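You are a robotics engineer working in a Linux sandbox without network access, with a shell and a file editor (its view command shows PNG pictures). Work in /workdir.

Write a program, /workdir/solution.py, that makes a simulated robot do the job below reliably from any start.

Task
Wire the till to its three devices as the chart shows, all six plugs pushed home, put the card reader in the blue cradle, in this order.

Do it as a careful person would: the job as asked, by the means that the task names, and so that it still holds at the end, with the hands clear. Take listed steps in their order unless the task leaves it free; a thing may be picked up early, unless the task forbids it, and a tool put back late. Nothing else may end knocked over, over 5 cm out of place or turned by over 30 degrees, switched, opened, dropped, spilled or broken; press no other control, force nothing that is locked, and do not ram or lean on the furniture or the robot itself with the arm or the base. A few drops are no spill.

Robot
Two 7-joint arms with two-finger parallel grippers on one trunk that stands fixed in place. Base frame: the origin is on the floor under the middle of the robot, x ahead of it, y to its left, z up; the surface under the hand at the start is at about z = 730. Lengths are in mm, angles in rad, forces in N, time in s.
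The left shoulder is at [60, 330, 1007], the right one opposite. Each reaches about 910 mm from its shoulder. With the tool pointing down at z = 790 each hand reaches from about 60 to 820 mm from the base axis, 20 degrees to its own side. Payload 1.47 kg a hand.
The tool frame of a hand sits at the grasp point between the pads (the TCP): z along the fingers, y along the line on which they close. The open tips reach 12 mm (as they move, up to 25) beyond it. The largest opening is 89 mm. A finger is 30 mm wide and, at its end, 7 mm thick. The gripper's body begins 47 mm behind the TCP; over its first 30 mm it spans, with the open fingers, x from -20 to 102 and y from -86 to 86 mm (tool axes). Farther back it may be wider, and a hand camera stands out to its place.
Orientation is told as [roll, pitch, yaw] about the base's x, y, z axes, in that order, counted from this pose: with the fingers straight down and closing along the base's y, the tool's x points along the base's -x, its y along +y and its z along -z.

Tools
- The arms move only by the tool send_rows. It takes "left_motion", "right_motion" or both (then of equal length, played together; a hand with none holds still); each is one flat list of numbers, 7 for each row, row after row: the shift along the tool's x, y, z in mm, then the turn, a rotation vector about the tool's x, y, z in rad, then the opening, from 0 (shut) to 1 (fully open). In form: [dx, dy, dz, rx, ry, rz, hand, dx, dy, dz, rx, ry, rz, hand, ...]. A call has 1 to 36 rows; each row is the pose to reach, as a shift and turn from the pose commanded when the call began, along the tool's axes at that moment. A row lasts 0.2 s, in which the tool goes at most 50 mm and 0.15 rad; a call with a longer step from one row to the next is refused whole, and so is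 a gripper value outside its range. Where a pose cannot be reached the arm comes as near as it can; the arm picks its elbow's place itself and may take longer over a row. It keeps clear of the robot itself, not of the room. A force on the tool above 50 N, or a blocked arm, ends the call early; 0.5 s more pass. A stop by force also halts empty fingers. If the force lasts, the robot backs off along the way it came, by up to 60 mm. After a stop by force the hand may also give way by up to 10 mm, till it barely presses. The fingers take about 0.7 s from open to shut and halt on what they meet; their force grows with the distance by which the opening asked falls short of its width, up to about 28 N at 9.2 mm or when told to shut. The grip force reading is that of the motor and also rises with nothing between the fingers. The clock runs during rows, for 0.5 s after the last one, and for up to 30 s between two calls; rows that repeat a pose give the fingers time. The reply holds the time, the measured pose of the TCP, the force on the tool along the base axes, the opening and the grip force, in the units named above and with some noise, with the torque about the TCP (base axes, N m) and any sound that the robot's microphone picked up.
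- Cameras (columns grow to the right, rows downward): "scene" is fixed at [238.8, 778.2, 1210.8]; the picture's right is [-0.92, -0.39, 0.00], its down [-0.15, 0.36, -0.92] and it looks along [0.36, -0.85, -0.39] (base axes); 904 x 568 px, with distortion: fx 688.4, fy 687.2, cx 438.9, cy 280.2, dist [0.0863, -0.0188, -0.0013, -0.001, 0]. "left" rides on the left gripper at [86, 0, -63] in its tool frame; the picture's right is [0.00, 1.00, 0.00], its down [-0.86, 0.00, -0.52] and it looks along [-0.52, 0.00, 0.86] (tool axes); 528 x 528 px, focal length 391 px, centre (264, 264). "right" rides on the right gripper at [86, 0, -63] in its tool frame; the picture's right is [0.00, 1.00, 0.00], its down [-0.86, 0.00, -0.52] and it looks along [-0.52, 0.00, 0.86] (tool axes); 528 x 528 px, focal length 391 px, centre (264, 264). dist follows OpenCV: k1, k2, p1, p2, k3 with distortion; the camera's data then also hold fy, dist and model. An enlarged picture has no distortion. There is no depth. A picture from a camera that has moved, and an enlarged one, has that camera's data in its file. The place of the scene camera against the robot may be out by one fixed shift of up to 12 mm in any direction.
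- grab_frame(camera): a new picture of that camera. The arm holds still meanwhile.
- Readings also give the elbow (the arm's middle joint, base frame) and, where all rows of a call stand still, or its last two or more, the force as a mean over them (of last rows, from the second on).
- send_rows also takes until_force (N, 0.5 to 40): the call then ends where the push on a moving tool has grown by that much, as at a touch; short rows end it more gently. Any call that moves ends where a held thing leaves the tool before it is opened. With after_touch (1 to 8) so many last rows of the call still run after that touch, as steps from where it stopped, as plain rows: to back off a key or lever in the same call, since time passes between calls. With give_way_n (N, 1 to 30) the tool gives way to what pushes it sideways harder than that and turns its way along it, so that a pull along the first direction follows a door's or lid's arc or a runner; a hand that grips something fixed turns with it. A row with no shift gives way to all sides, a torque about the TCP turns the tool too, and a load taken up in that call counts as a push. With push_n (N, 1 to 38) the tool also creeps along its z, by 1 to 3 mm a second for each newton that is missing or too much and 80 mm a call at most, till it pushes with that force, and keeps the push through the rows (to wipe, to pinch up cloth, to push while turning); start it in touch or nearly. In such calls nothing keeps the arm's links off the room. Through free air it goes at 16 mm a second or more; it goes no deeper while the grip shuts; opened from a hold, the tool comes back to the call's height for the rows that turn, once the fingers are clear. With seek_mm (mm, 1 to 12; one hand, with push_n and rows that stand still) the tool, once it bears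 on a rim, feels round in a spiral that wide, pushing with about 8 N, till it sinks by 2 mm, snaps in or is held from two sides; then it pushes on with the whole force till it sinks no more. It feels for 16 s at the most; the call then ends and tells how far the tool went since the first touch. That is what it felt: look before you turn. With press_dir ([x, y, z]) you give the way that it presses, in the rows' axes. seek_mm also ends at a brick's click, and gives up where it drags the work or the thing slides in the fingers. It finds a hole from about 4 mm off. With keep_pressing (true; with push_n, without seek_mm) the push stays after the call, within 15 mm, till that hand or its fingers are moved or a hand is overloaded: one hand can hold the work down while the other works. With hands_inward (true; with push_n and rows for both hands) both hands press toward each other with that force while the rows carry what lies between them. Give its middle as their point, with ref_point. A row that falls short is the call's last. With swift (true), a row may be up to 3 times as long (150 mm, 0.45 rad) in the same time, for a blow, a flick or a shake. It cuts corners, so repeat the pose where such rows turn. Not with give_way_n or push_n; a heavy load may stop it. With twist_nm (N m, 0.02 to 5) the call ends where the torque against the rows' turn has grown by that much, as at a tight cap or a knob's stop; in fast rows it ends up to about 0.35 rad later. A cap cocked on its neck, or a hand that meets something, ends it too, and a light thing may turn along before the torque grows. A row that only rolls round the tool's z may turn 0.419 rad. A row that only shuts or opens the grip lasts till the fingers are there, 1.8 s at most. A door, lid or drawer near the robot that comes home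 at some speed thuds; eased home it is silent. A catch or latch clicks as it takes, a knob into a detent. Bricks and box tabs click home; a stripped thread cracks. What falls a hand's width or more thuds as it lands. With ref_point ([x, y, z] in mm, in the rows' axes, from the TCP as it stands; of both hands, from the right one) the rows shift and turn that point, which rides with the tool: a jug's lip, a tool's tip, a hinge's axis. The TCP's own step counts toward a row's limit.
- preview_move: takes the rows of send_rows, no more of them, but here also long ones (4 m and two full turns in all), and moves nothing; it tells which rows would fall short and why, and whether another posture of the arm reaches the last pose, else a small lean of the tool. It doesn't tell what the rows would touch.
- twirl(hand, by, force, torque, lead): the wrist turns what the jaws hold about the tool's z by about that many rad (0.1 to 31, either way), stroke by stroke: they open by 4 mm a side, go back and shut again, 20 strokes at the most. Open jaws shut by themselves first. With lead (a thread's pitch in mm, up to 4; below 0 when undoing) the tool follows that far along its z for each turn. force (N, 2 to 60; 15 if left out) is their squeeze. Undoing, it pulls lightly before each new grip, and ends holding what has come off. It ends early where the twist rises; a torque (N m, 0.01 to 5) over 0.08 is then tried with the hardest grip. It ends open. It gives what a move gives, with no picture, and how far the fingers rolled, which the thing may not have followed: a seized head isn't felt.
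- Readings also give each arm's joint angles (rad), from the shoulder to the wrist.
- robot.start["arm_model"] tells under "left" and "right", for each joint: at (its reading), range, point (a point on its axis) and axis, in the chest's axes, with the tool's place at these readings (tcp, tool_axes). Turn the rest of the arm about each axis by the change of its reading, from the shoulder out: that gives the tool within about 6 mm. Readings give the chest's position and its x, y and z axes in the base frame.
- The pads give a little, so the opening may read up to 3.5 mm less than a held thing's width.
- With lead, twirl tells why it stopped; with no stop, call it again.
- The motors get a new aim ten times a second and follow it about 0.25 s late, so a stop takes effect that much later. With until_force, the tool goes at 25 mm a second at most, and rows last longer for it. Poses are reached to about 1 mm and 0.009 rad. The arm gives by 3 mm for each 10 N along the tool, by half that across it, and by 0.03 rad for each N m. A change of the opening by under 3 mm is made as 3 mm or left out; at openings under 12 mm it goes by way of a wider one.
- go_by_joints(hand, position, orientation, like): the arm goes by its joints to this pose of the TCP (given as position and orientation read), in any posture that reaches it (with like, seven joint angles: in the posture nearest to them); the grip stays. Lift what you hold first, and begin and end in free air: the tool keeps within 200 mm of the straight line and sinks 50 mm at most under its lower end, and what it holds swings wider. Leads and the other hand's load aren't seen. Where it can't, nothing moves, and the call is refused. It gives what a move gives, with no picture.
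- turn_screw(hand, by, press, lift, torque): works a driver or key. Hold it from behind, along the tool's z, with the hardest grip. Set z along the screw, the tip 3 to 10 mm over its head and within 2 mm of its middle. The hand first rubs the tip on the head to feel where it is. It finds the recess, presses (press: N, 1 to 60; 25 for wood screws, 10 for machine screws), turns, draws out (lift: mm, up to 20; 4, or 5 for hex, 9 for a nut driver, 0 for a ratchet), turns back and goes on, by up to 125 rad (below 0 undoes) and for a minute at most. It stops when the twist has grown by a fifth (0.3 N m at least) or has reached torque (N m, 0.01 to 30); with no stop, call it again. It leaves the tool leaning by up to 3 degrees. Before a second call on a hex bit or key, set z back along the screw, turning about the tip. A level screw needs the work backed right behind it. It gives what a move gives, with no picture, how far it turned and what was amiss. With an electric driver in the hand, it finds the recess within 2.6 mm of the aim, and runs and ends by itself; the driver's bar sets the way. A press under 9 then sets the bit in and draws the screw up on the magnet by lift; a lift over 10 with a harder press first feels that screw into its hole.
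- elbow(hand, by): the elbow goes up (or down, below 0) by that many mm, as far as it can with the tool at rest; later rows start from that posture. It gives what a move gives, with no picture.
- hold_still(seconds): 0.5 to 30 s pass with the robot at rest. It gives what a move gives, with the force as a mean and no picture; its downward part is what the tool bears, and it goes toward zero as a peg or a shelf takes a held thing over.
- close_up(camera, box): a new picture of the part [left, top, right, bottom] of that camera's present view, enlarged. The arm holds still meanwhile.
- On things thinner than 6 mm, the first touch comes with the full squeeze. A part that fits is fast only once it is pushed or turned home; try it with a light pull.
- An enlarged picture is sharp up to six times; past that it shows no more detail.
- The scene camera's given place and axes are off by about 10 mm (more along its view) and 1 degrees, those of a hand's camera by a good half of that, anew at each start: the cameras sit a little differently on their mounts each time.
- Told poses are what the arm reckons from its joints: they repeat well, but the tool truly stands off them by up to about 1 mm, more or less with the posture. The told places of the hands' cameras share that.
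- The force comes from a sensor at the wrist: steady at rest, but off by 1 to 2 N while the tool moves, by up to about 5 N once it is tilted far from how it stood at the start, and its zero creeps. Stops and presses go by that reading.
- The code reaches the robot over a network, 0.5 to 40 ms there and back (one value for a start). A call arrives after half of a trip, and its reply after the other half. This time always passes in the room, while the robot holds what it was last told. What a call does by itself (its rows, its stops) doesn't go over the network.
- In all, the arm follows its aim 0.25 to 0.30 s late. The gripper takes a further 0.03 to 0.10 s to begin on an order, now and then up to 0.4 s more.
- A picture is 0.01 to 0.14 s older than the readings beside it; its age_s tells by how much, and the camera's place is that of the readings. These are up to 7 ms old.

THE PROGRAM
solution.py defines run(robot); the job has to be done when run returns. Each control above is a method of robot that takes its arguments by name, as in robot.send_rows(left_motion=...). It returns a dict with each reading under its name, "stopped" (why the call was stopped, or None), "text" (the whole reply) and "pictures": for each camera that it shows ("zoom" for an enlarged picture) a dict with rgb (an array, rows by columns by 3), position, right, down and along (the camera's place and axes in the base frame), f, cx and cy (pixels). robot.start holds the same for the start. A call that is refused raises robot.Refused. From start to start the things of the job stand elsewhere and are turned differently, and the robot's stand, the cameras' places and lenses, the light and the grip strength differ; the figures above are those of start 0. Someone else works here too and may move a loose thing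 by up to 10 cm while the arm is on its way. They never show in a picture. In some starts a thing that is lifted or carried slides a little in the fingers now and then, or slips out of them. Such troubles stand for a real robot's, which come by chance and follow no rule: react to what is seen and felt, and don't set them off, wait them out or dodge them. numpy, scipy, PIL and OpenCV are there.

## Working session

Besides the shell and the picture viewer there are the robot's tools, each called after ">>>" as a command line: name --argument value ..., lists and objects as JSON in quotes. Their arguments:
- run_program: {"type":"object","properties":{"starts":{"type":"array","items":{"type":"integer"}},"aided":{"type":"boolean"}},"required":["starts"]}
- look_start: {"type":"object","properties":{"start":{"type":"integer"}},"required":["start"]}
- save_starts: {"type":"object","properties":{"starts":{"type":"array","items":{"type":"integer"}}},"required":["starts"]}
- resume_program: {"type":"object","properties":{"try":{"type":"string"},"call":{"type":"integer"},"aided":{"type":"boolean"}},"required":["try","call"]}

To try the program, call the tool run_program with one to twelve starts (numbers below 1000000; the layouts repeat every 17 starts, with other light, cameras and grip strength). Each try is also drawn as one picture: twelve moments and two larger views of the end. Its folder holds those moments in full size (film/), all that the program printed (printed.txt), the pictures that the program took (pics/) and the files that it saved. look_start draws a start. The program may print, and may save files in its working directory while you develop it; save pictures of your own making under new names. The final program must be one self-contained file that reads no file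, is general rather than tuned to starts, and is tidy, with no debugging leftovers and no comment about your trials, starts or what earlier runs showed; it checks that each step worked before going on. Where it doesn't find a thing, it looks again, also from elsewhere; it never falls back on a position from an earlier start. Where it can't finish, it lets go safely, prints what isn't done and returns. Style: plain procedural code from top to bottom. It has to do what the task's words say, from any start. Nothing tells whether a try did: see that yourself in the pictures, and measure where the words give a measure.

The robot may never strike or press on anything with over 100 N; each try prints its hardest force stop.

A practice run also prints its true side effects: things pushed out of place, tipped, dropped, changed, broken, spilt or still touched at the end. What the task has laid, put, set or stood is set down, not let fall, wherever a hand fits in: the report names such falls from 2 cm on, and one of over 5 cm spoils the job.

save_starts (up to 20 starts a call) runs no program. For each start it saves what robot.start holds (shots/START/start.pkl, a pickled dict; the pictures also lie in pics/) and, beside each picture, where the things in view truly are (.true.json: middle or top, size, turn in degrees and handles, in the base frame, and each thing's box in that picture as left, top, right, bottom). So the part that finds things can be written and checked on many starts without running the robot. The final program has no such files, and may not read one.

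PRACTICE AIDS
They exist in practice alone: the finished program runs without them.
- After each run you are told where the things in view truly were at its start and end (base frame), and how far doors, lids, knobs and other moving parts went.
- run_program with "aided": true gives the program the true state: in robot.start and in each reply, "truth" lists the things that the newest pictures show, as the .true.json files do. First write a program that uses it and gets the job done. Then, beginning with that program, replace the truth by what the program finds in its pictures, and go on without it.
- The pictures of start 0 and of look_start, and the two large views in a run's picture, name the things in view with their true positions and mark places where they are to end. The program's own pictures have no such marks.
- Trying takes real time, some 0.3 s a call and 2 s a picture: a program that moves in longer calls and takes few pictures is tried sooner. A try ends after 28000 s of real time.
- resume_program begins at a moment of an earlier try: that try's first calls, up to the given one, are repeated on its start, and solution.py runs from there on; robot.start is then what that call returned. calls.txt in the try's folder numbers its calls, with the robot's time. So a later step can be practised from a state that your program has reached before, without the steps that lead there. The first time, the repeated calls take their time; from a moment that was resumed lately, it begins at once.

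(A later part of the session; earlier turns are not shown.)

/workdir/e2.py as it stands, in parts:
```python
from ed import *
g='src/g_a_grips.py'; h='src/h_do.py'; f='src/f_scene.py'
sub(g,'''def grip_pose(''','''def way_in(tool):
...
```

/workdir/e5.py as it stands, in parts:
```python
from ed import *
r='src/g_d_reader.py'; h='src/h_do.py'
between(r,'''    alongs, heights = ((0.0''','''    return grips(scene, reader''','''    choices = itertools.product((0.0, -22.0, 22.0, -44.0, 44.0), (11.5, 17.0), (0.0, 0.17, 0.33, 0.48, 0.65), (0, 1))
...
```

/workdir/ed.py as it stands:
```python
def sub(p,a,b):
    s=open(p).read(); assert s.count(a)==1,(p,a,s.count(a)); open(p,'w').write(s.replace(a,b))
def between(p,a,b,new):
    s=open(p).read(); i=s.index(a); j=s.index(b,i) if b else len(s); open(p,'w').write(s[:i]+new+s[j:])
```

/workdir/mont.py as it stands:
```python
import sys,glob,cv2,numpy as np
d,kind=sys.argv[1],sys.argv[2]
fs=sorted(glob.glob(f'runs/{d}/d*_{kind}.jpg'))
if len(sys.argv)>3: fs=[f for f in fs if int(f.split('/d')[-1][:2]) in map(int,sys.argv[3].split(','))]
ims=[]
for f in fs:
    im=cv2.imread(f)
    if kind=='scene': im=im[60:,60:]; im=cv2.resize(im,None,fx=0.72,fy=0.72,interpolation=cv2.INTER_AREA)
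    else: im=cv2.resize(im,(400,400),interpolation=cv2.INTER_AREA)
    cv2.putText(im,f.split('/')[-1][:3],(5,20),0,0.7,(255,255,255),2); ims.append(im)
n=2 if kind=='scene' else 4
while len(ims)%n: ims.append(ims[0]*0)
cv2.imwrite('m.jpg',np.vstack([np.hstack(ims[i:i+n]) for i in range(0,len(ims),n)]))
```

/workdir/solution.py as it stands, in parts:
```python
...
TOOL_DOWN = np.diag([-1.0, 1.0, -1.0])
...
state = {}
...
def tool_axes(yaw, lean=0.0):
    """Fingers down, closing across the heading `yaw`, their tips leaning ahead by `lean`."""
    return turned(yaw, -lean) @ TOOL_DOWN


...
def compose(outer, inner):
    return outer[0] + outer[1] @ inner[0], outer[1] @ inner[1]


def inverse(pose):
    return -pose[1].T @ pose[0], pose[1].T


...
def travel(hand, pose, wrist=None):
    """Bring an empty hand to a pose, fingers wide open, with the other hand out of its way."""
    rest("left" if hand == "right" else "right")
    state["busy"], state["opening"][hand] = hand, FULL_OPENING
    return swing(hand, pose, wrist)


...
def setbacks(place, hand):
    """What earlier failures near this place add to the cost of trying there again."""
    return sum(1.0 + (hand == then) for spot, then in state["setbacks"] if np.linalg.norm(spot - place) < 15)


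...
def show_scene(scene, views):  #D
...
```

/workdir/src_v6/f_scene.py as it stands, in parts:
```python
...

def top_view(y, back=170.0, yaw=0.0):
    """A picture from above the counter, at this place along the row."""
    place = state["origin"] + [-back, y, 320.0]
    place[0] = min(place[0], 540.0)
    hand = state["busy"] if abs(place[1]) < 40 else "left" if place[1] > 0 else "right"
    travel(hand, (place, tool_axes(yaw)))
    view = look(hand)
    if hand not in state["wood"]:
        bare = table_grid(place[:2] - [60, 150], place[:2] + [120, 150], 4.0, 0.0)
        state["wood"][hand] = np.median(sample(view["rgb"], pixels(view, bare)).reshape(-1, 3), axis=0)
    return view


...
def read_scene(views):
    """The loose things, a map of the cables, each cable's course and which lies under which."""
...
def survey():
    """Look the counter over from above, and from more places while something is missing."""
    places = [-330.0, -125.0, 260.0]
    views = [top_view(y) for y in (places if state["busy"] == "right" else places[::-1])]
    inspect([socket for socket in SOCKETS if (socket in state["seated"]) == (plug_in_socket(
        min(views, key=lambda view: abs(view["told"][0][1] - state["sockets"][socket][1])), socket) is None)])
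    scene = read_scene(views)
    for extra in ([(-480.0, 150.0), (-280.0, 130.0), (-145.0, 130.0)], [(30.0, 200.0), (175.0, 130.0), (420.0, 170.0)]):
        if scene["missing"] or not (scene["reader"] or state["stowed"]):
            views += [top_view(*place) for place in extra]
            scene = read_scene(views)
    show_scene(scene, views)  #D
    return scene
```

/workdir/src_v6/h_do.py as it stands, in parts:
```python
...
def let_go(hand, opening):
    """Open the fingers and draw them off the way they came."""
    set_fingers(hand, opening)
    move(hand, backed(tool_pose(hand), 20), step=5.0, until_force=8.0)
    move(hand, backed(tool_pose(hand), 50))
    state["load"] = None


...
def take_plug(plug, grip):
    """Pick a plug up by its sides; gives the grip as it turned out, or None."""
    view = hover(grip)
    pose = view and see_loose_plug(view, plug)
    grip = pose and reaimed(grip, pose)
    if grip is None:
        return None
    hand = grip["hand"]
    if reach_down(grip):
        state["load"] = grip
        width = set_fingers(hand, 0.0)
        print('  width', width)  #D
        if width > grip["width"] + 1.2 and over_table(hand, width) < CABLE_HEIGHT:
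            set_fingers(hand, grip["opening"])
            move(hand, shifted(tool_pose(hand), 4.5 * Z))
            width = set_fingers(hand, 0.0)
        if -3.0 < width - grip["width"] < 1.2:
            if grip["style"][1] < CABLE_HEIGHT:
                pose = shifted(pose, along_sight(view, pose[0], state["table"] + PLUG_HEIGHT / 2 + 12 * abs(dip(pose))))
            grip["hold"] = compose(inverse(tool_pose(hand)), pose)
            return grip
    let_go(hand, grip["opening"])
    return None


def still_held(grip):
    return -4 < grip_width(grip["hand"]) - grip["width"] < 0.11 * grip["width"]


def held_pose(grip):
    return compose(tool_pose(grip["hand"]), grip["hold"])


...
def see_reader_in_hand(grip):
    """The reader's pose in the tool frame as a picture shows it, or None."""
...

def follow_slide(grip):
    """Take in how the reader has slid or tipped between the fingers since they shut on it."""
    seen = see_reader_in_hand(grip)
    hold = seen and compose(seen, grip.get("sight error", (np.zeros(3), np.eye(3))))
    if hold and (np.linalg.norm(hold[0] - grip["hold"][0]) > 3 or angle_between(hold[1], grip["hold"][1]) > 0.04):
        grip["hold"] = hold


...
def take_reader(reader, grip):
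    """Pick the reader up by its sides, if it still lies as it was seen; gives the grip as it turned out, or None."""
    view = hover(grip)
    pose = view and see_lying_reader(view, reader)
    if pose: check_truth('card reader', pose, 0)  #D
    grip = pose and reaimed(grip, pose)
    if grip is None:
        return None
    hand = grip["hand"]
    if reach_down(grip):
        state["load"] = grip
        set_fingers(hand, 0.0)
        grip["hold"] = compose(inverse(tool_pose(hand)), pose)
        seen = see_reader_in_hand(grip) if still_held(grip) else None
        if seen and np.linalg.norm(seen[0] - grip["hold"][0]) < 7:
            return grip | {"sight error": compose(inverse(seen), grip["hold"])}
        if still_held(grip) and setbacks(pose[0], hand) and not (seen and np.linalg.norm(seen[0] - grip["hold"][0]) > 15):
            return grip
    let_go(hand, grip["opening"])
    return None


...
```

View /workdir/m.jpg

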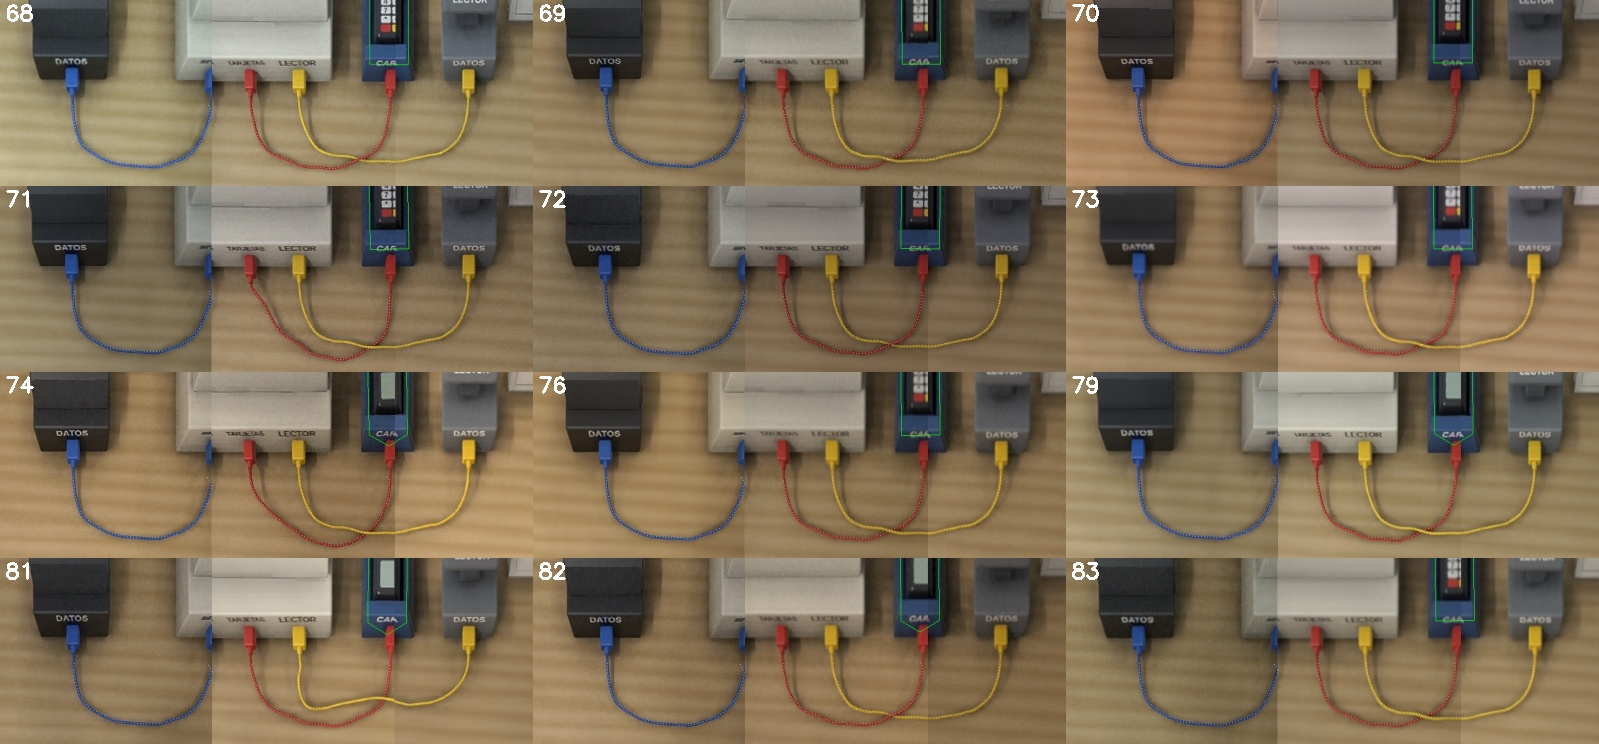

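```bash
cd /workdir && for s in 70 72 74 81 83; do echo "== $s"; grep -E "^DO (crad|shift_reader)|  reader|RESULT|lowered|in cradle|left the tool|stopped in" runs/015_start$s/log.txt | awk '/^DO/{p=1} p{print} /^RESULT/{p=0}' | cut -c1-200; done; echo; grep -h -E "reader in hand|in cradle" runs/015_start{68,69,71,73,76,79,82}/log.txt
```

```text
== 70
DO shift_reader   right [ 0.  11.5  0.   0. ] [ 579. -382.  743.] [ 551. -419.  743.] call 50
  reader [ 578.5 -381.6  742.9] -1.49 [0. 0.] 0.34 [0.01, 0.1, 0.02]
  reader [ 578.6 -381.9  743. ] -1.49 [ 0.01 -0.  ] 0.81 [0.16, 0.13, 0.03]
  reader in hand [ 0.  -0.4  0.1] [-0.005  0.009 -0.006]
   91 r send [551.9, -418.8, 762.8] [-0.004, -0.002, -1.567] F[0.1, -0.1, -2.0] w56.1 j3,7 0.002,-1.745 {'until_force': 4.0} stopped in row 6 (right hand): the force on the tool changed by as much as 
RESULT True
DO cradle_reader   right [ 0.   11.5   0.17  0.  ] [ 552. -420.  743.]  call 579
  reader [ 551.6 -419.9  742.7] -1.57 [0. 0.] 0.54 [0.02, 0.1, 0.02]
  reader [ 551.9 -419.8  743. ] -1.57 [ 0.   -0.01] 1.0 [0.42, 0.13, 0.03]
  reader in hand [0.3 0.2 0.3] [0.002 0.01  0.003]
   756 r send [552.2, -415.4, 804.5] [-0.003, -0.171, -1.572] F[0.2, -0.2, -0.5] w0.0 j3,7 -0.047,-1.494 {'until_force': 5.5} stopped in row 2 (right hand): the held thing left the tool; the commanded
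RESULT False
DO cradle_reader   right [ 0.   11.5   0.17  0.  ] [ 550. -419.  743.]  call 609
  reader [ 549.2 -419.4  742.9] -1.63 [0. 0.] 0.6 [0.02, 0.09, 0.02]
  reader [ 549.4 -419.4  743.2] -1.63 [ 0.   -0.01] 1.02 [0.39, 0.13, 0.03]
  reader in hand [ 0.2 -0.   0.3] [0.    0.006 0.003]
  reader [ 577.4 -163.5  780.5] -0.0 [0. 0.] 0.7 [0.05, 0.16, 0.03]
  reader in hand [0.8 1.1 0.2] [-0.002 -0.005 -0.004]
  reader [ 744.3 -163.   800.8] 0.0 [-0.01  0.  ] 1.36 [0.07, 0.15, 0.03]
  reader in hand [1.3 1.1 0.1] [-0.002 -0.006 -0.002]
   825 r send [738.0, -164.0, 796.2] [0.004, -0.167, -0.005] F[0.4, -0.6, -1.1] w56.1 j3,7 0.349,-2.669 {'until_force': 3.0} stopped in row 7 (right hand): the force on the tool changed by as much as 
  lowered [-0.4  0.  -0.8]
  reader [ 743.3 -163.4  773.1] -0.01 [-0.  0.] 0.28 [0.02, 0.06, 0.02]
  in cradle? [ 0.8  1.  -0.7] [-0.     0.001  1.   ]
RESULT True
== 72
DO shift_reader   right [ 0.   14.76  0.    0.  ] [ 563. -410.  746.] [ 460. -501.  743.] call 50
  reader [ 562.2 -409.8  745.7] -1.83 [0.02 0.04] 0.7 [0.01, 0.13, 0.03]
  reader [ 562.6 -409.8  745.5] -1.83 [0.01 0.04] 0.81 [0.09, 0.16, 0.03]
  reader in hand [ 0.3  0.  -0.2] [0.007 0.003 0.002]
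   95 r send [459.8, -501.5, 762.7] [0.007, 0.038, -2.093] F[0.1, 0.0, -1.8] w56.1 j3,7 -0.047,-1.557 {'until_force': 4.0} stopped in row 5 (right hand): the force on the tool changed by as much as wa
RESULT True
DO cradle_reader   right [ 0.   11.5   0.17  0.  ] [ 461. -502.  742.]  call 625
  reader [ 460.4 -501.1  742.9] -2.09 [ 0.   -0.01] 0.65 [0.03, 0.12, 0.03]
RESULT False
DO cradle_reader   right [ 0.   11.5   0.17  0.  ] [ 521. -445.  743.]  call 652
  reader [ 520.8 -444.8  742.9] -2.1 [ 0.01 -0.01] 0.57 [0.03, 0.12, 0.02]
  reader [ 520.8 -445.4  742.9] -2.1 [ 0.01 -0.01] 0.94 [0.13, 0.21, 0.03]
  reader in hand [-0.  -0.6 -0. ] [-0.002 -0.    -0.001]
  reader [ 577.3 -215.9  781. ] -0.0 [-0.01 -0.01] 0.62 [0.06, 0.16, 0.03]
  reader in hand [ 0.5 -0.2 -0.2] [ 0.007 -0.01  -0.004]
  reader [ 742.  -217.1  801.3] -0.0 [-0.  0.] 0.69 [0.12, 0.16, 0.03]
  reader in hand [ 0.3 -0.3  0.1] [-0.001 -0.002 -0.005]
   920 r send [738.6, -214.8, 796.6] [-0.005, -0.176, -0.01] F[0.1, 0.2, 0.2] w56.1 j3,7 0.372,-2.712 {'until_force': 3.0} stopped in row 7 (right hand): the force on the tool changed by as much as wa
  lowered [ 0.5  0.1 -0.1]
  reader [ 741.9 -215.7  772.3] -0.01 [0. 0.] 0.49 [0.02, 0.09, 0.02]
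  in cradle? [ 0.2 -0.2 -1.3] [0.    0.004 1.   ]
RESULT True
== 74
DO cradle_reader   left [ 0.   11.5   0.33  1.  ] [ 594. -214.  742.]  call 474
  reader [ 593.2 -213.3  742.7] 2.89 [-0.  0.] 0.59 [0.01, 0.14, 0.04]
  reader [ 592.6 -213.   743.5] 2.89 [0. 0.] 1.59 [0.22, 0.29, 0.07]
  reader in hand [-0.6  0.3  0.7] [-0.001 -0.003 -0.006]
   648 l send [568.2, -209.5, 803.3] [0.0, -0.33, -0.246] F[0.2, -0.4, 0.5] w0.0 j3,7 0.038,-2.337 {'until_force': 5.5} stopped in row 1 (left hand): the held thing left the tool; the commanded pose i
RESULT False
DO cradle_reader   left [ 0.   11.5   0.33  1.  ] [ 576. -215.  742.]  call 508
  reader [ 576.3 -213.8  742.8] 2.89 [-0.  0.] 0.65 [0.01, 0.14, 0.04]
  reader [ 577.6 -214.6  742.8] 2.89 [-0.    0.01] 1.52 [0.17, 0.25, 0.05]
  reader in hand [ 1.3 -0.7 -0. ] [ 0.006  0.004 -0.003]
  reader [574.2  34.3 782.4] 3.13 [0.01 0.01] 1.35 [0.29, 0.3, 0.1]
  reader in hand [-1.7  0.2  1.3] [ 0.006 -0.004 -0.01 ]
  reader [747.7  34.6 799.9] 3.13 [-0.01  0.  ] 1.72 [0.2, 0.38, 0.07]
  reader in hand [ 5.3 -0.5 -1.3] [ 0.008  0.011 -0.016]
  lowered [ 0.4 -0.1 -1.4]
  reader [741.9  34.  772.4] -3.12 [-0.  0.] 0.67 [0.01, 0.14, 0.05]
  in cradle? [ 0.3 -0.6 -1.6] [-0.002  0.001  1.   ]
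RESULT True
== 81
DO shift_reader   right [ 0.  11.5  0.   1. ] [ 611. -276.  742.] [ 600. -319.  744.] call 50
  reader [ 609.6 -275.2  743.1] 2.44 [-0.  0.] 0.5 [0.01, 0.1, 0.03]
  reader [ 610.4 -275.9  742.5] 2.45 [-0.01  0.  ] 0.51 [0.03, 0.14, 0.07]
  reader in hand [ 0.5 -0.7 -0.7] [-0.002  0.006  0.004]
   94 r send [599.3, -319.4, 762.9] [-0.002, 0.003, -0.525] F[0.3, 0.8, -1.9] w55.9 j3,7 0.026,-2.581 {'until_force': 4.0} stopped in row 5 (right hand): the force on the tool changed by as much as wa
RESULT True
DO cradle_reader   right [ 0.   11.5   0.48  1.  ] [ 602. -321.  742.]  call 644
  reader [ 601.2 -319.8  743.4] 2.61 [-0.  0.] 0.39 [0.01, 0.1, 0.04]
  reader [ 604.1 -319.9  742.8] 2.61 [-0.01  0.01] 1.75 [0.2, 0.68, 0.29]
  reader [ 604.2 -319.9  742.8] 2.61 [-0.01  0.01] 1.75 [0.2, 0.68, 0.29]
  reader [ 590.3 -313.   736.4] 2.56 [ 0.19 -0.1 ] 1.75 [0.67, 1.09, 0.75]
  reader [ 589.9 -312.7  736.5] 2.55 [ 0.2 -0.1] 1.75 [0.68, 1.07, 0.75]
RESULT False
DO cradle_reader   right [ 0.   11.5   0.48  1.  ] [ 602. -320.  742.]  call 673
  reader [ 601.8 -318.4  743.5] 2.61 [-0.  0.] 0.5 [0.01, 0.1, 0.05]
  reader [ 604.7 -319.7  742.9] 2.61 [-0.01  0.01] 1.67 [0.19, 0.66, 0.31]
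  reader [ 604.7 -319.7  742.9] 2.61 [-0.01  0.  ] 1.67 [0.2, 0.66, 0.31]
  reader [ 601.9 -317.4  743.7] 2.6 [0. 0.] 1.67 [0.29, 0.62, 0.34]
  reader in hand [0.1 1.  0.2] [ 0.003 -0.001 -0.012]
  reader [630.9 -63.7 780.2] 3.13 [-0.01  0.  ] 1.7 [0.27, 0.43, 0.14]
  reader in hand [ 4.8  0.7 -0.8] [-0.     0.006 -0.004]
  reader [791.6 -62.5 800.6] 3.13 [-0.    0.01] 1.22 [0.25, 0.41, 0.1]
  reader in hand [-0.9  0.9  0. ] [ 0.005 -0.001 -0.013]
   894 r send [777.9, -63.2, 798.3] [-0.005, -0.475, -0.013] F[0.9, 0.5, -0.4] w55.9 j3,7 0.3,-2.293 {'until_force': 3.0} stopped in row 8 (right hand): the force on the tool changed by as much as was
  lowered [ 0.5  0.3 -1.2]
  reader [788.4 -63.2 772.7] 3.13 [-0.  0.] 0.4 [0.01, 0.09, 0.03]
  in cradle? [-3.7  0.5 -1. ] [-0.004  0.001  1.   ]
RESULT True
== 83
DO shift_reader   right [ 0.   11.91  0.    1.  ] [ 577. -295.  743.] [ 526. -400.  742.] call 50
  reader [ 576.9 -293.9  744.8] -0.36 [-0.01  0.01] 0.55 [0.03, 0.09, 0.15]
  reader [ 574.3 -294.1  742.6] -0.36 [ 0.01 -0.  ] 1.97 [0.81, 0.45, 0.12]
  reader [ 574.3 -294.2  742.6] -0.36 [ 0.01 -0.  ] 1.97 [0.81, 0.45, 0.12]
  reader [ 574.3 -294.1  742.6] -0.36 [ 0.01 -0.  ] 1.97 [0.81, 0.45, 0.12]
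  reader [ 574.3 -294.2  742.5] -0.36 [ 0.01 -0.  ] 1.97 [0.81, 0.45, 0.12]
RESULT False
DO shift_reader   right [ 0.   11.92  0.    1.  ] [ 576. -296.  743.] [ 526. -400.  742.] call 81
  reader [ 576.5 -294.7  744.9] -0.36 [-0.01  0.01] 0.51 [0.03, 0.09, 0.15]
  reader [ 574.2 -294.6  742.8] -0.36 [0.01 0.  ] 1.76 [0.8, 0.45, 0.12]
  reader [ 574.3 -294.6  742.8] -0.36 [0.01 0.  ] 1.76 [0.8, 0.45, 0.12]
  reader [ 574.2 -294.6  742.7] -0.36 [0.01 0.  ] 1.76 [0.8, 0.45, 0.12]
  reader [ 574.2 -294.5  742.7] -0.36 [0.01 0.  ] 1.76 [0.8, 0.45, 0.12]
   152 r send [526.9, -399.5, 762.2] [-0.002, -0.016, -3.14] F[-0.1, -0.4, -1.2] w56.0 j3,7 0.009,-0.143 {'until_force': 4.0} stopped in row 5 (right hand): the force on the tool changed by as much as
RESULT True
DO cradle_reader   right [ 0.   11.5   0.33  0.  ] [ 526. -401.  744.]  call 579
  reader [ 527.  -400.   742.9] -0.0 [-0.  0.] 0.43 [0.04, 0.06, 0.02]
  reader [ 527.4 -400.8  742.9] -0.0 [-0.    0.01] 0.78 [0.05, 0.17, 0.04]
  reader in hand [ 0.3 -0.8  0. ] [-0.003 -0.004 -0.001]
  reader [ 628.  -116.   781.7] -0.0 [-0.01  0.01] 0.86 [0.1, 0.15, 0.05]
  reader in hand [ 1.  -0.7 -0.1] [-0.004 -0.005  0.001]
  reader [ 792.7 -116.6  801.2] -0.01 [0.   0.01] 1.66 [0.29, 0.2, 0.05]
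  reader in hand [ 0.1 -1.3  0.4] [-0.01   0.003 -0.011]
   816 r send [785.1, -115.7, 797.8] [0.004, -0.335, 0.006] F[0.2, -0.2, 0.5] w56.0 j3,7 -2.222,-2.374 {'until_force': 3.0} stopped in row 7 (right hand): the force on the tool changed by as much as w
  lowered [ 0.1  0.2 -0.6]
  reader [ 792.6 -116.3  772.6] 0.01 [-0.  0.] 0.14 [0.01, 0.05, 0.02]
  in cradle? [ 0.5 -1.1 -1. ] [-0.002  0.001  1.   ]
RESULT True

  reader in hand [ 0.2  0.7 -0.1] [-0.001 -0.002 -0.001]
  reader in hand [ 1.2 -0.2 -0.2] [-0.003 -0.005 -0.004]
  reader in hand [ 1.1 -0.3 -0.2] [-0.002 -0.001 -0.004]
  in cradle? [-0.6 -0.9 -1.8] [0.002 0.002 1.   ]
  reader in hand [-1.8 -0.6 -1. ] [ 0.012 -0.027  0.011]
  reader in hand [ 0.5 -0.2 -1.5] [ 0.003 -0.021 -0.001]
  reader in hand [ 0.7 -0.3 -1.5] [ 0.003 -0.022  0.001]
  in cradle? [-1.2 -0.2 -1.2] [0.    0.002 1.   ]
  reader in hand [ 0.1  0.5 -0.8] [ 0.011 -0.007 -0.005]
  reader in hand [ 0.1 -0.8 -2.1] [ 0.009 -0.018  0.   ]
  reader in hand [ 0.2 -0.7 -2.3] [ 0.004 -0.016 -0.002]
  in cradle? [-0.5 -1.1 -1.3] [ 0.001 -0.001  1.   ]
  reader in hand [ 0.3  1.3 -1.3] [0.011 0.005 0.007]
  reader in hand [0.6 0.1 0.1] [0.001 0.002 0.005]
  reader in hand [0.5 1.1 0.7] [-0.01  -0.007 -0.011]
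  reader in hand [ 0.7  0.9 -0.1] [-0.006 -0.007 -0.003]
  in cradle? [ 1.3  0.9 -0.6] [-0.002 -0.002  1.   ]
  reader in hand [-1.   0.5 -0.7] [0.02  0.005 0.002]
  reader in hand [-1.3 -0.6 -1.4] [ 0.005 -0.009  0.002]
  reader in hand [ 0.4  0.1 -1.4] [ 0.    -0.015 -0.008]
  reader in hand [ 0.1 -0.3 -1.4] [ 0.003 -0.007 -0.011]
  in cradle? [-0.4  1.7 -0.8] [ 0.001 -0.001  1.   ]
  reader in hand [-0.3  0.6 -1.2] [0.005 0.014 0.001]
  reader in hand [-4.8  0.2 -3.7] [ 0.011  0.027 -0.01 ]
  reader in hand [ 4.6  0.5 -3.2] [0.002 0.022 0.001]
  reader in hand [ 4.5  0.5 -3.8] [ 0.002  0.023 -0.002]
  in cradle? [ 3.   0.4 -1.6] [-0.007  0.002  1.   ]
  reader in hand [ 0.1 -0.9 -0.2] [-0.002  0.011  0.003]
  reader in hand [ 0.2 -1.1  0.1] [ 0.005  0.003 -0.006]
  reader in hand [ 2.1 -0.8  0. ] [0.002 0.007 0.003]
  reader in hand [ 1.8 -0.9 -0.1] [0.002 0.007 0.001]
  in cradle? [ 1.1 -0.1 -1.1] [-0.009 -0.003  1.   ]
```

```bash
cd /workdir && grep -E "^SCENE|^DO|refused|^  reader" runs/015_start82/log.txt | cut -c1-220; python mont.py 015_start82 scene 1,2,3,4,5,6,7,8,9,10
```

```text
  reader [ 512.  -300.9  742. ] 1.36 [0. 0.] 0.66 [0.01, 0.06, 0.03]
SCENE 3 [('b', -58, 224, 7, -5, 1.85), ('b', -44, 403, 7, -4, 1.67), ('r', -121, -32, 7, 15, 1.91), ('r', -78, -207, 7, 13, 1.89), ('y', 46, -151, 7, 20, 1.94), ('y', -40, 53, 7, 25, 1.93)]
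DO shift_reader   right [ 0.  11.5  0.   1. ] [ 512. -301.  742.] [ 509. -399.  745.] call 50
  reader [ 509.8 -302.   742.6] 1.36 [0.   0.01] 0.2 [0.01, 0.06, 0.02]
  reader [ 510.  -303.   742.4] 1.37 [0.   0.02] 1.21 [0.03, 0.24, 0.27]
  reader in hand [ 0.1 -0.9 -0.2] [-0.002  0.011  0.003]
  reader [ 512.3 -398.5  741.5] 1.58 [-0.01  0.  ] 1.19 [0.01, 0.06, 0.91]
  reader [ 512.2 -398.1  742.3] 1.58 [-0.01 -0.  ] 1.19 [0.01, 0.06, 0.91]
  reader [ 512.  -397.6  743.1] 1.58 [-0.01 -0.01] 1.19 [0.01, 0.06, 0.91]
  reader [ 512.5 -399.   740.6] 1.58 [-0.01  0.01] 1.19 [0.01, 0.06, 0.91]
  reader [ 512.3 -398.5  741.5] 1.58 [-0.01  0.  ] 1.19 [0.01, 0.06, 0.91]
  reader [ 512.2 -398.1  742.3] 1.58 [-0.01 -0.  ] 1.19 [0.01, 0.06, 0.91]
  reader [ 512.  -397.6  743.1] 1.58 [-0.01 -0.01] 1.19 [0.01, 0.06, 0.91]
  reader [ 512.5 -399.   740.6] 1.58 [-0.01  0.01] 1.19 [0.01, 0.06, 0.91]
  reader [ 511.9 -398.   741.1] 1.57 [-0.02  0.02] 0.15 [0.02, 0.06, 0.03]
SCENE 6 [('b', -58, 224, 7, -5, 1.88), ('b', -44, 404, 7, -4, 1.68), ('r', -79, -207, 7, 13, 1.94), ('r', -121, -32, 7, 15, 1.91), ('y', 46, -150, 7, 22, 1.92), ('y', -40, 54, 7, 25, 1.93)]
DO insert_plug blue ('blue', 'printer') left [-7.    1.2   0.17  0.  ] [660. 504. 738.]  call 99
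  reader [ 512.8 -399.4  739.9] 1.58 [-0.02  0.01] 0.83 [0.01, 0.07, 0.62]
SCENE 3 [('b', -58, 218, 7, 36, 1.89), ('r', -79, -208, 7, 13, 1.94), ('r', -121, -33, 7, 15, 1.91), ('y', 45, -151, 7, 21, 1.84), ('y', -40, 52, 7, 25, 1.93)]
DO pull_plug yellow ('yellow', 'scanner') right [0.   0.3  0.12 0.  ] [749. -51. 737.] [624. -51. 737.] call 165
  reader [ 511.7 -397.3  743.6] 1.58 [-0.01 -0.01] 1.53 [0.01, 0.06, 1.09]
  reader [ 511.6 -396.9  744.3] 1.58 [-0.01 -0.01] 1.53 [0.01, 0.06, 1.08]
  reader [ 511.4 -396.5  745. ] 1.58 [-0.01 -0.02] 1.53 [0.01, 0.07, 1.08]
  reader [ 510.8 -394.6  748.4] 1.58 [-0.01 -0.04] 1.53 [0.02, 0.08, 1.08]
  reader [ 511.7 -397.3  743.6] 1.58 [-0.01 -0.01] 1.53 [0.01, 0.06, 1.09]
  reader [ 511.6 -396.9  744.3] 1.58 [-0.01 -0.01] 1.53 [0.01, 0.06, 1.08]
  reader [ 511.4 -396.5  745. ] 1.58 [-0.01 -0.02] 1.53 [0.01, 0.07, 1.08]
  reader [ 510.8 -394.6  748.4] 1.58 [-0.01 -0.04] 1.53 [0.02, 0.08, 1.08]
  reader [ 512.  -398.1  740.8] 1.57 [-0.01  0.02] 0.15 [0.02, 0.06, 0.03]
SCENE 6 [('b', -58, 219, 6, 36, 1.91), ('r', -78, -208, 7, 14, 1.93), ('r', -121, -31, 7, 15, 1.91), ('y', -75, -162, 7, 25, 1.94), ('y', -48, 42, 6, 29, 1.95)]
DO shift_plug red ('red', 'till') right [-7.    1.2   0.17  0.  ] [583.  70. 737.] [514. 101. 738.] call 210
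  reader [ 512.7 -399.2  739.8] 1.58 [-0.02  0.01] 0.92 [0.01, 0.06, 0.7]
  reader [ 512.6 -398.8  740.6] 1.58 [-0.01  0.  ] 0.92 [0.01, 0.06, 0.7]
  reader [ 512.4 -398.3  741.4] 1.58 [-0.01  0.  ] 0.92 [0.01, 0.06, 0.71]
  reader [ 512.9 -399.7  739. ] 1.58 [-0.02  0.01] 0.92 [0.01, 0.07, 0.7]
  reader [ 512.7 -399.2  739.8] 1.58 [-0.02  0.01] 0.92 [0.01, 0.06, 0.7]
  reader [ 512.6 -398.8  740.6] 1.58 [-0.01  0.  ] 0.92 [0.01, 0.06, 0.7]
  reader [ 512.4 -398.3  741.4] 1.58 [-0.01  0.  ] 0.92 [0.01, 0.06, 0.71]
  reader [ 512.9 -399.7  739. ] 1.58 [-0.02  0.01] 0.92 [0.01, 0.07, 0.7]
  reader [ 512.2 -397.9  741.1] 1.57 [-0.02  0.02] 0.13 [0.02, 0.06, 0.03]
SCENE 6 [('b', -58, 219, 6, 36, 1.91), ('r', -79, -203, 7, -3, 1.98), ('r', -184, 3, 7, 23, 1.92), ('y', -75, -161, 7, 25, 1.94), ('y', -48, 42, 7, 30, 1.95)]
DO insert_plug yellow ('yellow', 'till') left [-7.    1.2   0.17  0.  ] [656. 142. 737.]  call 257
  reader [ 512.3 -398.1  741.8] 1.58 [-0.02 -0.  ] 1.11 [0.01, 0.06, 0.86]
  reader [ 512.2 -397.8  742.3] 1.58 [-0.02 -0.01] 1.11 [0.01, 0.06, 0.86]
  reader [ 512.1 -397.4  743.1] 1.58 [-0.01 -0.01] 1.11 [0.01, 0.06, 0.86]
  reader [ 512.5 -398.6  741.1] 1.58 [-0.02  0.  ] 1.11 [0.01, 0.06, 0.86]
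  reader [ 512.3 -398.1  741.8] 1.58 [-0.02 -0.  ] 1.11 [0.01, 0.06, 0.86]
  reader [ 512.2 -397.8  742.3] 1.58 [-0.02 -0.01] 1.11 [0.01, 0.06, 0.86]
  reader [ 512.1 -397.4  743.1] 1.58 [-0.01 -0.01] 1.11 [0.01, 0.06, 0.86]
  reader [ 512.5 -398.6  741.1] 1.58 [-0.02  0.  ] 1.11 [0.01, 0.06, 0.86]
  reader [ 512.  -398.2  741. ] 1.57 [-0.02  0.02] 0.14 [0.02, 0.06, 0.03]
SCENE 6 [('b', -58, 218, 7, 36, 1.91), ('r', -79, -203, 7, -1, 1.95), ('r', -184, 2, 7, 23, 1.94), ('y', -75, -162, 7, 27, 1.95)]
DO insert_plug blue ('blue', 'till') left [-7.    1.2   0.17  0.  ] [646. 319. 737.]  call 340
  reader [ 512.7 -399.1  740. ] 1.58 [-0.02  0.01] 0.75 [0.01, 0.07, 0.49]
SCENE 3 [('r', -80, -204, 7, -3, 1.93), ('r', -184, 2, 7, 23, 1.94), ('y', -75, -162, 7, 26, 1.95)]
DO shift_plug red ('red', 'cradle') right [0.  5.7 0.  0. ] [ 624. -103.  738.] [ 513. -199.  738.] call 406
  reader [ 512.  -397.6  742.6] 1.58 [-0.01 -0.01] 1.86 [0.01, 0.07, 1.04]
  reader [ 511.8 -397.1  743.4] 1.58 [-0.01 -0.01] 1.86 [0.01, 0.07, 1.04]
  reader [ 511.2 -395.3  746.7] 1.58 [-0.01 -0.03] 1.86 [0.01, 0.07, 1.04]
  reader [ 510.9 -394.5  748. ] 1.58 [-0.01 -0.04] 1.86 [0.02, 0.08, 1.04]
  reader [ 512.  -397.6  742.6] 1.58 [-0.01 -0.01] 1.86 [0.01, 0.07, 1.04]
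  reader [ 511.8 -397.1  743.4] 1.58 [-0.01 -0.01] 1.86 [0.01, 0.07, 1.04]
  reader [ 511.2 -395.3  746.7] 1.58 [-0.01 -0.03] 1.86 [0.01, 0.07, 1.04]
  reader [ 510.9 -394.5  748. ] 1.58 [-0.01 -0.04] 1.86 [0.02, 0.08, 1.04]
  reader [ 512.1 -398.   741.2] 1.57 [-0.02  0.02] 0.16 [0.02, 0.06, 0.03]
SCENE 6 [('r', -188, -300, 7, -10, 1.95), ('r', -188, -22, 7, 44, 1.91), ('y', -75, -162, 7, 28, 1.95)]
DO insert_plug yellow ('yellow', 'scanner') right [-7.    1.2   0.17  0.  ] [629. -61. 738.]  call 451
  reader [ 512.1 -397.6  742.9] 1.58 [-0.01 -0.01] 1.83 [0.01, 0.07, 1.04]
  reader [ 512.  -397.2  743.6] 1.58 [-0.01 -0.01] 1.83 [0.01, 0.07, 1.04]
  reader [ 511.3 -395.4  746.8] 1.58 [-0.01 -0.03] 1.83 [0.02, 0.07, 1.04]
  reader [ 511.8 -396.9  744.3] 1.58 [-0.01 -0.01] 1.83 [0.01, 0.07, 1.04]
refused right [ 540. -379. 1051.] it found no way there; nothing moved
  reader [ 512.1 -397.6  742.9] 1.58 [-0.01 -0.01] 1.83 [0.01, 0.07, 1.04]
  reader [ 512.  -397.2  743.6] 1.58 [-0.01 -0.01] 1.83 [0.01, 0.07, 1.04]
  reader [ 511.3 -395.4  746.8] 1.58 [-0.01 -0.03] 1.83 [0.02, 0.07, 1.04]
  reader [ 511.8 -396.9  744.3] 1.58 [-0.01 -0.01] 1.83 [0.01, 0.07, 1.04]
  reader [ 512.  -398.1  741.2] 1.57 [-0.01  0.02] 0.14 [0.02, 0.06, 0.03]
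SCENE 6 [('r', -189, -300, 7, -10, 1.95), ('r', -188, -22, 7, 44, 1.92)]
DO insert_plug red ('red', 'cradle') right [-7.    1.2   0.17  0.  ] [ 515. -199.  737.]  call 531
  reader [ 512.6 -398.4  740.9] 1.58 [-0.02  0.  ] 1.2 [0.01, 0.06, 0.92]
  reader [ 512.4 -397.7  742.2] 1.58 [-0.01 -0.  ] 1.2 [0.01, 0.06, 0.92]
  reader [ 512.2 -397.3  742.9] 1.58 [-0.01 -0.01] 1.2 [0.01, 0.06, 0.92]
  reader [ 512.6 -398.4  740.9] 1.58 [-0.02  0.  ] 1.2 [0.01, 0.06, 0.92]
  reader [ 512.6 -398.4  740.9] 1.58 [-0.02  0.  ] 1.2 [0.01, 0.06, 0.92]
  reader [ 512.4 -397.7  742.2] 1.58 [-0.01 -0.  ] 1.2 [0.01, 0.06, 0.92]
  reader [ 512.2 -397.3  742.9] 1.58 [-0.01 -0.01] 1.2 [0.01, 0.06, 0.92]
  reader [ 512.6 -398.4  740.9] 1.58 [-0.02  0.  ] 1.2 [0.01, 0.06, 0.92]
  reader [ 511.8 -398.2  741.1] 1.57 [-0.01  0.02] 0.17 [0.02, 0.06, 0.03]
SCENE 6 [('r', -188, -22, 7, 45, 1.9)]
DO insert_plug red ('red', 'till') left [-7.    1.2   0.17  0.  ] [516.  79. 737.]  call 608
  reader [ 512.4 -398.8  741.1] 1.58 [-0.02  0.  ] 1.07 [0.01, 0.07, 0.82]
  reader [ 512.2 -398.4  741.8] 1.58 [-0.02 -0.  ] 1.07 [0.01, 0.07, 0.82]
  reader [ 512.1 -398.   742.5] 1.58 [-0.01 -0.01] 1.07 [0.01, 0.07, 0.82]
  reader [ 512.5 -399.3  740.3] 1.58 [-0.02  0.01] 1.07 [0.01, 0.07, 0.82]
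  reader [ 512.4 -398.8  741.1] 1.58 [-0.02  0.  ] 1.07 [0.01, 0.07, 0.82]
  reader [ 512.2 -398.4  741.8] 1.58 [-0.02 -0.  ] 1.07 [0.01, 0.07, 0.82]
  reader [ 512.1 -398.   742.5] 1.58 [-0.01 -0.01] 1.07 [0.01, 0.07, 0.82]
  reader [ 512.5 -399.3  740.3] 1.58 [-0.02  0.01] 1.07 [0.01, 0.07, 0.82]
  reader [ 512.3 -398.   740.8] 1.57 [-0.02  0.02] 0.16 [0.02, 0.06, 0.03]
SCENE 6 []
DO cradle_reader   right [ 0.   11.5   0.33  1.  ] [ 512. -398.  741.]  call 687
  reader [ 510.3 -399.4  742.8] 1.57 [-0.    0.01] 0.28 [0.01, 0.07, 0.05]
  reader [ 510.4 -400.5  742.9] 1.57 [0.   0.01] 1.44 [0.13, 0.33, 0.12]
  reader in hand [ 0.2 -1.1  0.1] [ 0.005  0.003 -0.006]
  reader [ 628.7 -114.9  781.5] -3.14 [-0.01  0.  ] 1.12 [0.16, 0.25, 0.11]
  reader in hand [ 2.1 -0.8  0. ] [0.002 0.007 0.003]
  reader [ 794.2 -115.7  799.9] 3.13 [-0.  0.] 2.02 [0.17, 0.3, 0.08]
  reader in hand [ 1.8 -0.9 -0.1] [0.002 0.007 0.001]
  reader [ 793.6 -114.5  772.8] -3.14 [-0.01 -0.  ] 0.16 [0.0, 0.05, 0.04]
  reader [ 794.9 -112.7  772.6] -3.14 [-0.01 -0.  ] 0.38 [0.01, 0.1, 0.07]
  reader [ 794.3 -114.1  773. ] -3.13 [-0.01 -0.  ] 0.26 [0.01, 0.1, 0.09]
SCENE 3 []
```

```bash
cd /workdir && cat > e6.py <<'EOF'
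from ed import *
f='src/f_scene.py'; h='src/h_do.py'
between(f,'''    for extra in ([(-480.0''','''    show_scene(scene, views)''','''    for place in ((-480.0, 150.0), (-280.0, 130.0), (-145.0, 130.0), (30.0, 200.0), (175.0, 130.0), (420.0, 170.0)):
        if scene["missing"] or not (scene["reader"] or state["stowed"]):
            views.append(top_view(*place))
            scene = read_scene(views)
''')
between(h,'''        seen = see_reader_in_hand(grip) if still_held''','''    let_go(hand, grip["opening"])
    return None


def put_back''','''        if still_held(grip) and gripped_as_seen(grip):
            return grip
''')
sub(h,'''def follow_slide(grip):''','''def gripped_as_seen(grip):
    """Whether the reader just gripped lies where it was seen from above; a doubtful case passes at its second try."""
    seen = see_reader_in_hand(grip)
    miss = np.linalg.norm(seen[0] - grip["hold"][0]) if seen else 0.0
    if seen and miss < 7:
        grip["sight error"] = compose(inverse(seen), grip["hold"])
        return True
    return miss < 15 and setbacks(held_pose(grip)[0], grip["hand"]) > 0


def follow_slide(grip):''')
sub(f,'def top_view(y, back=170.0, yaw=0.0):','def top_view(y, back=170.0):')
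sub(f,'travel(hand, (place, tool_axes(yaw)))','travel(hand, (place, TOOL_DOWN))')
EOF
python e6.py && ./build.sh && python -m pyflakes solution.py 2>&1 | head
```

```text
1902 solution.py
python3.13: No module named pyflakes
```

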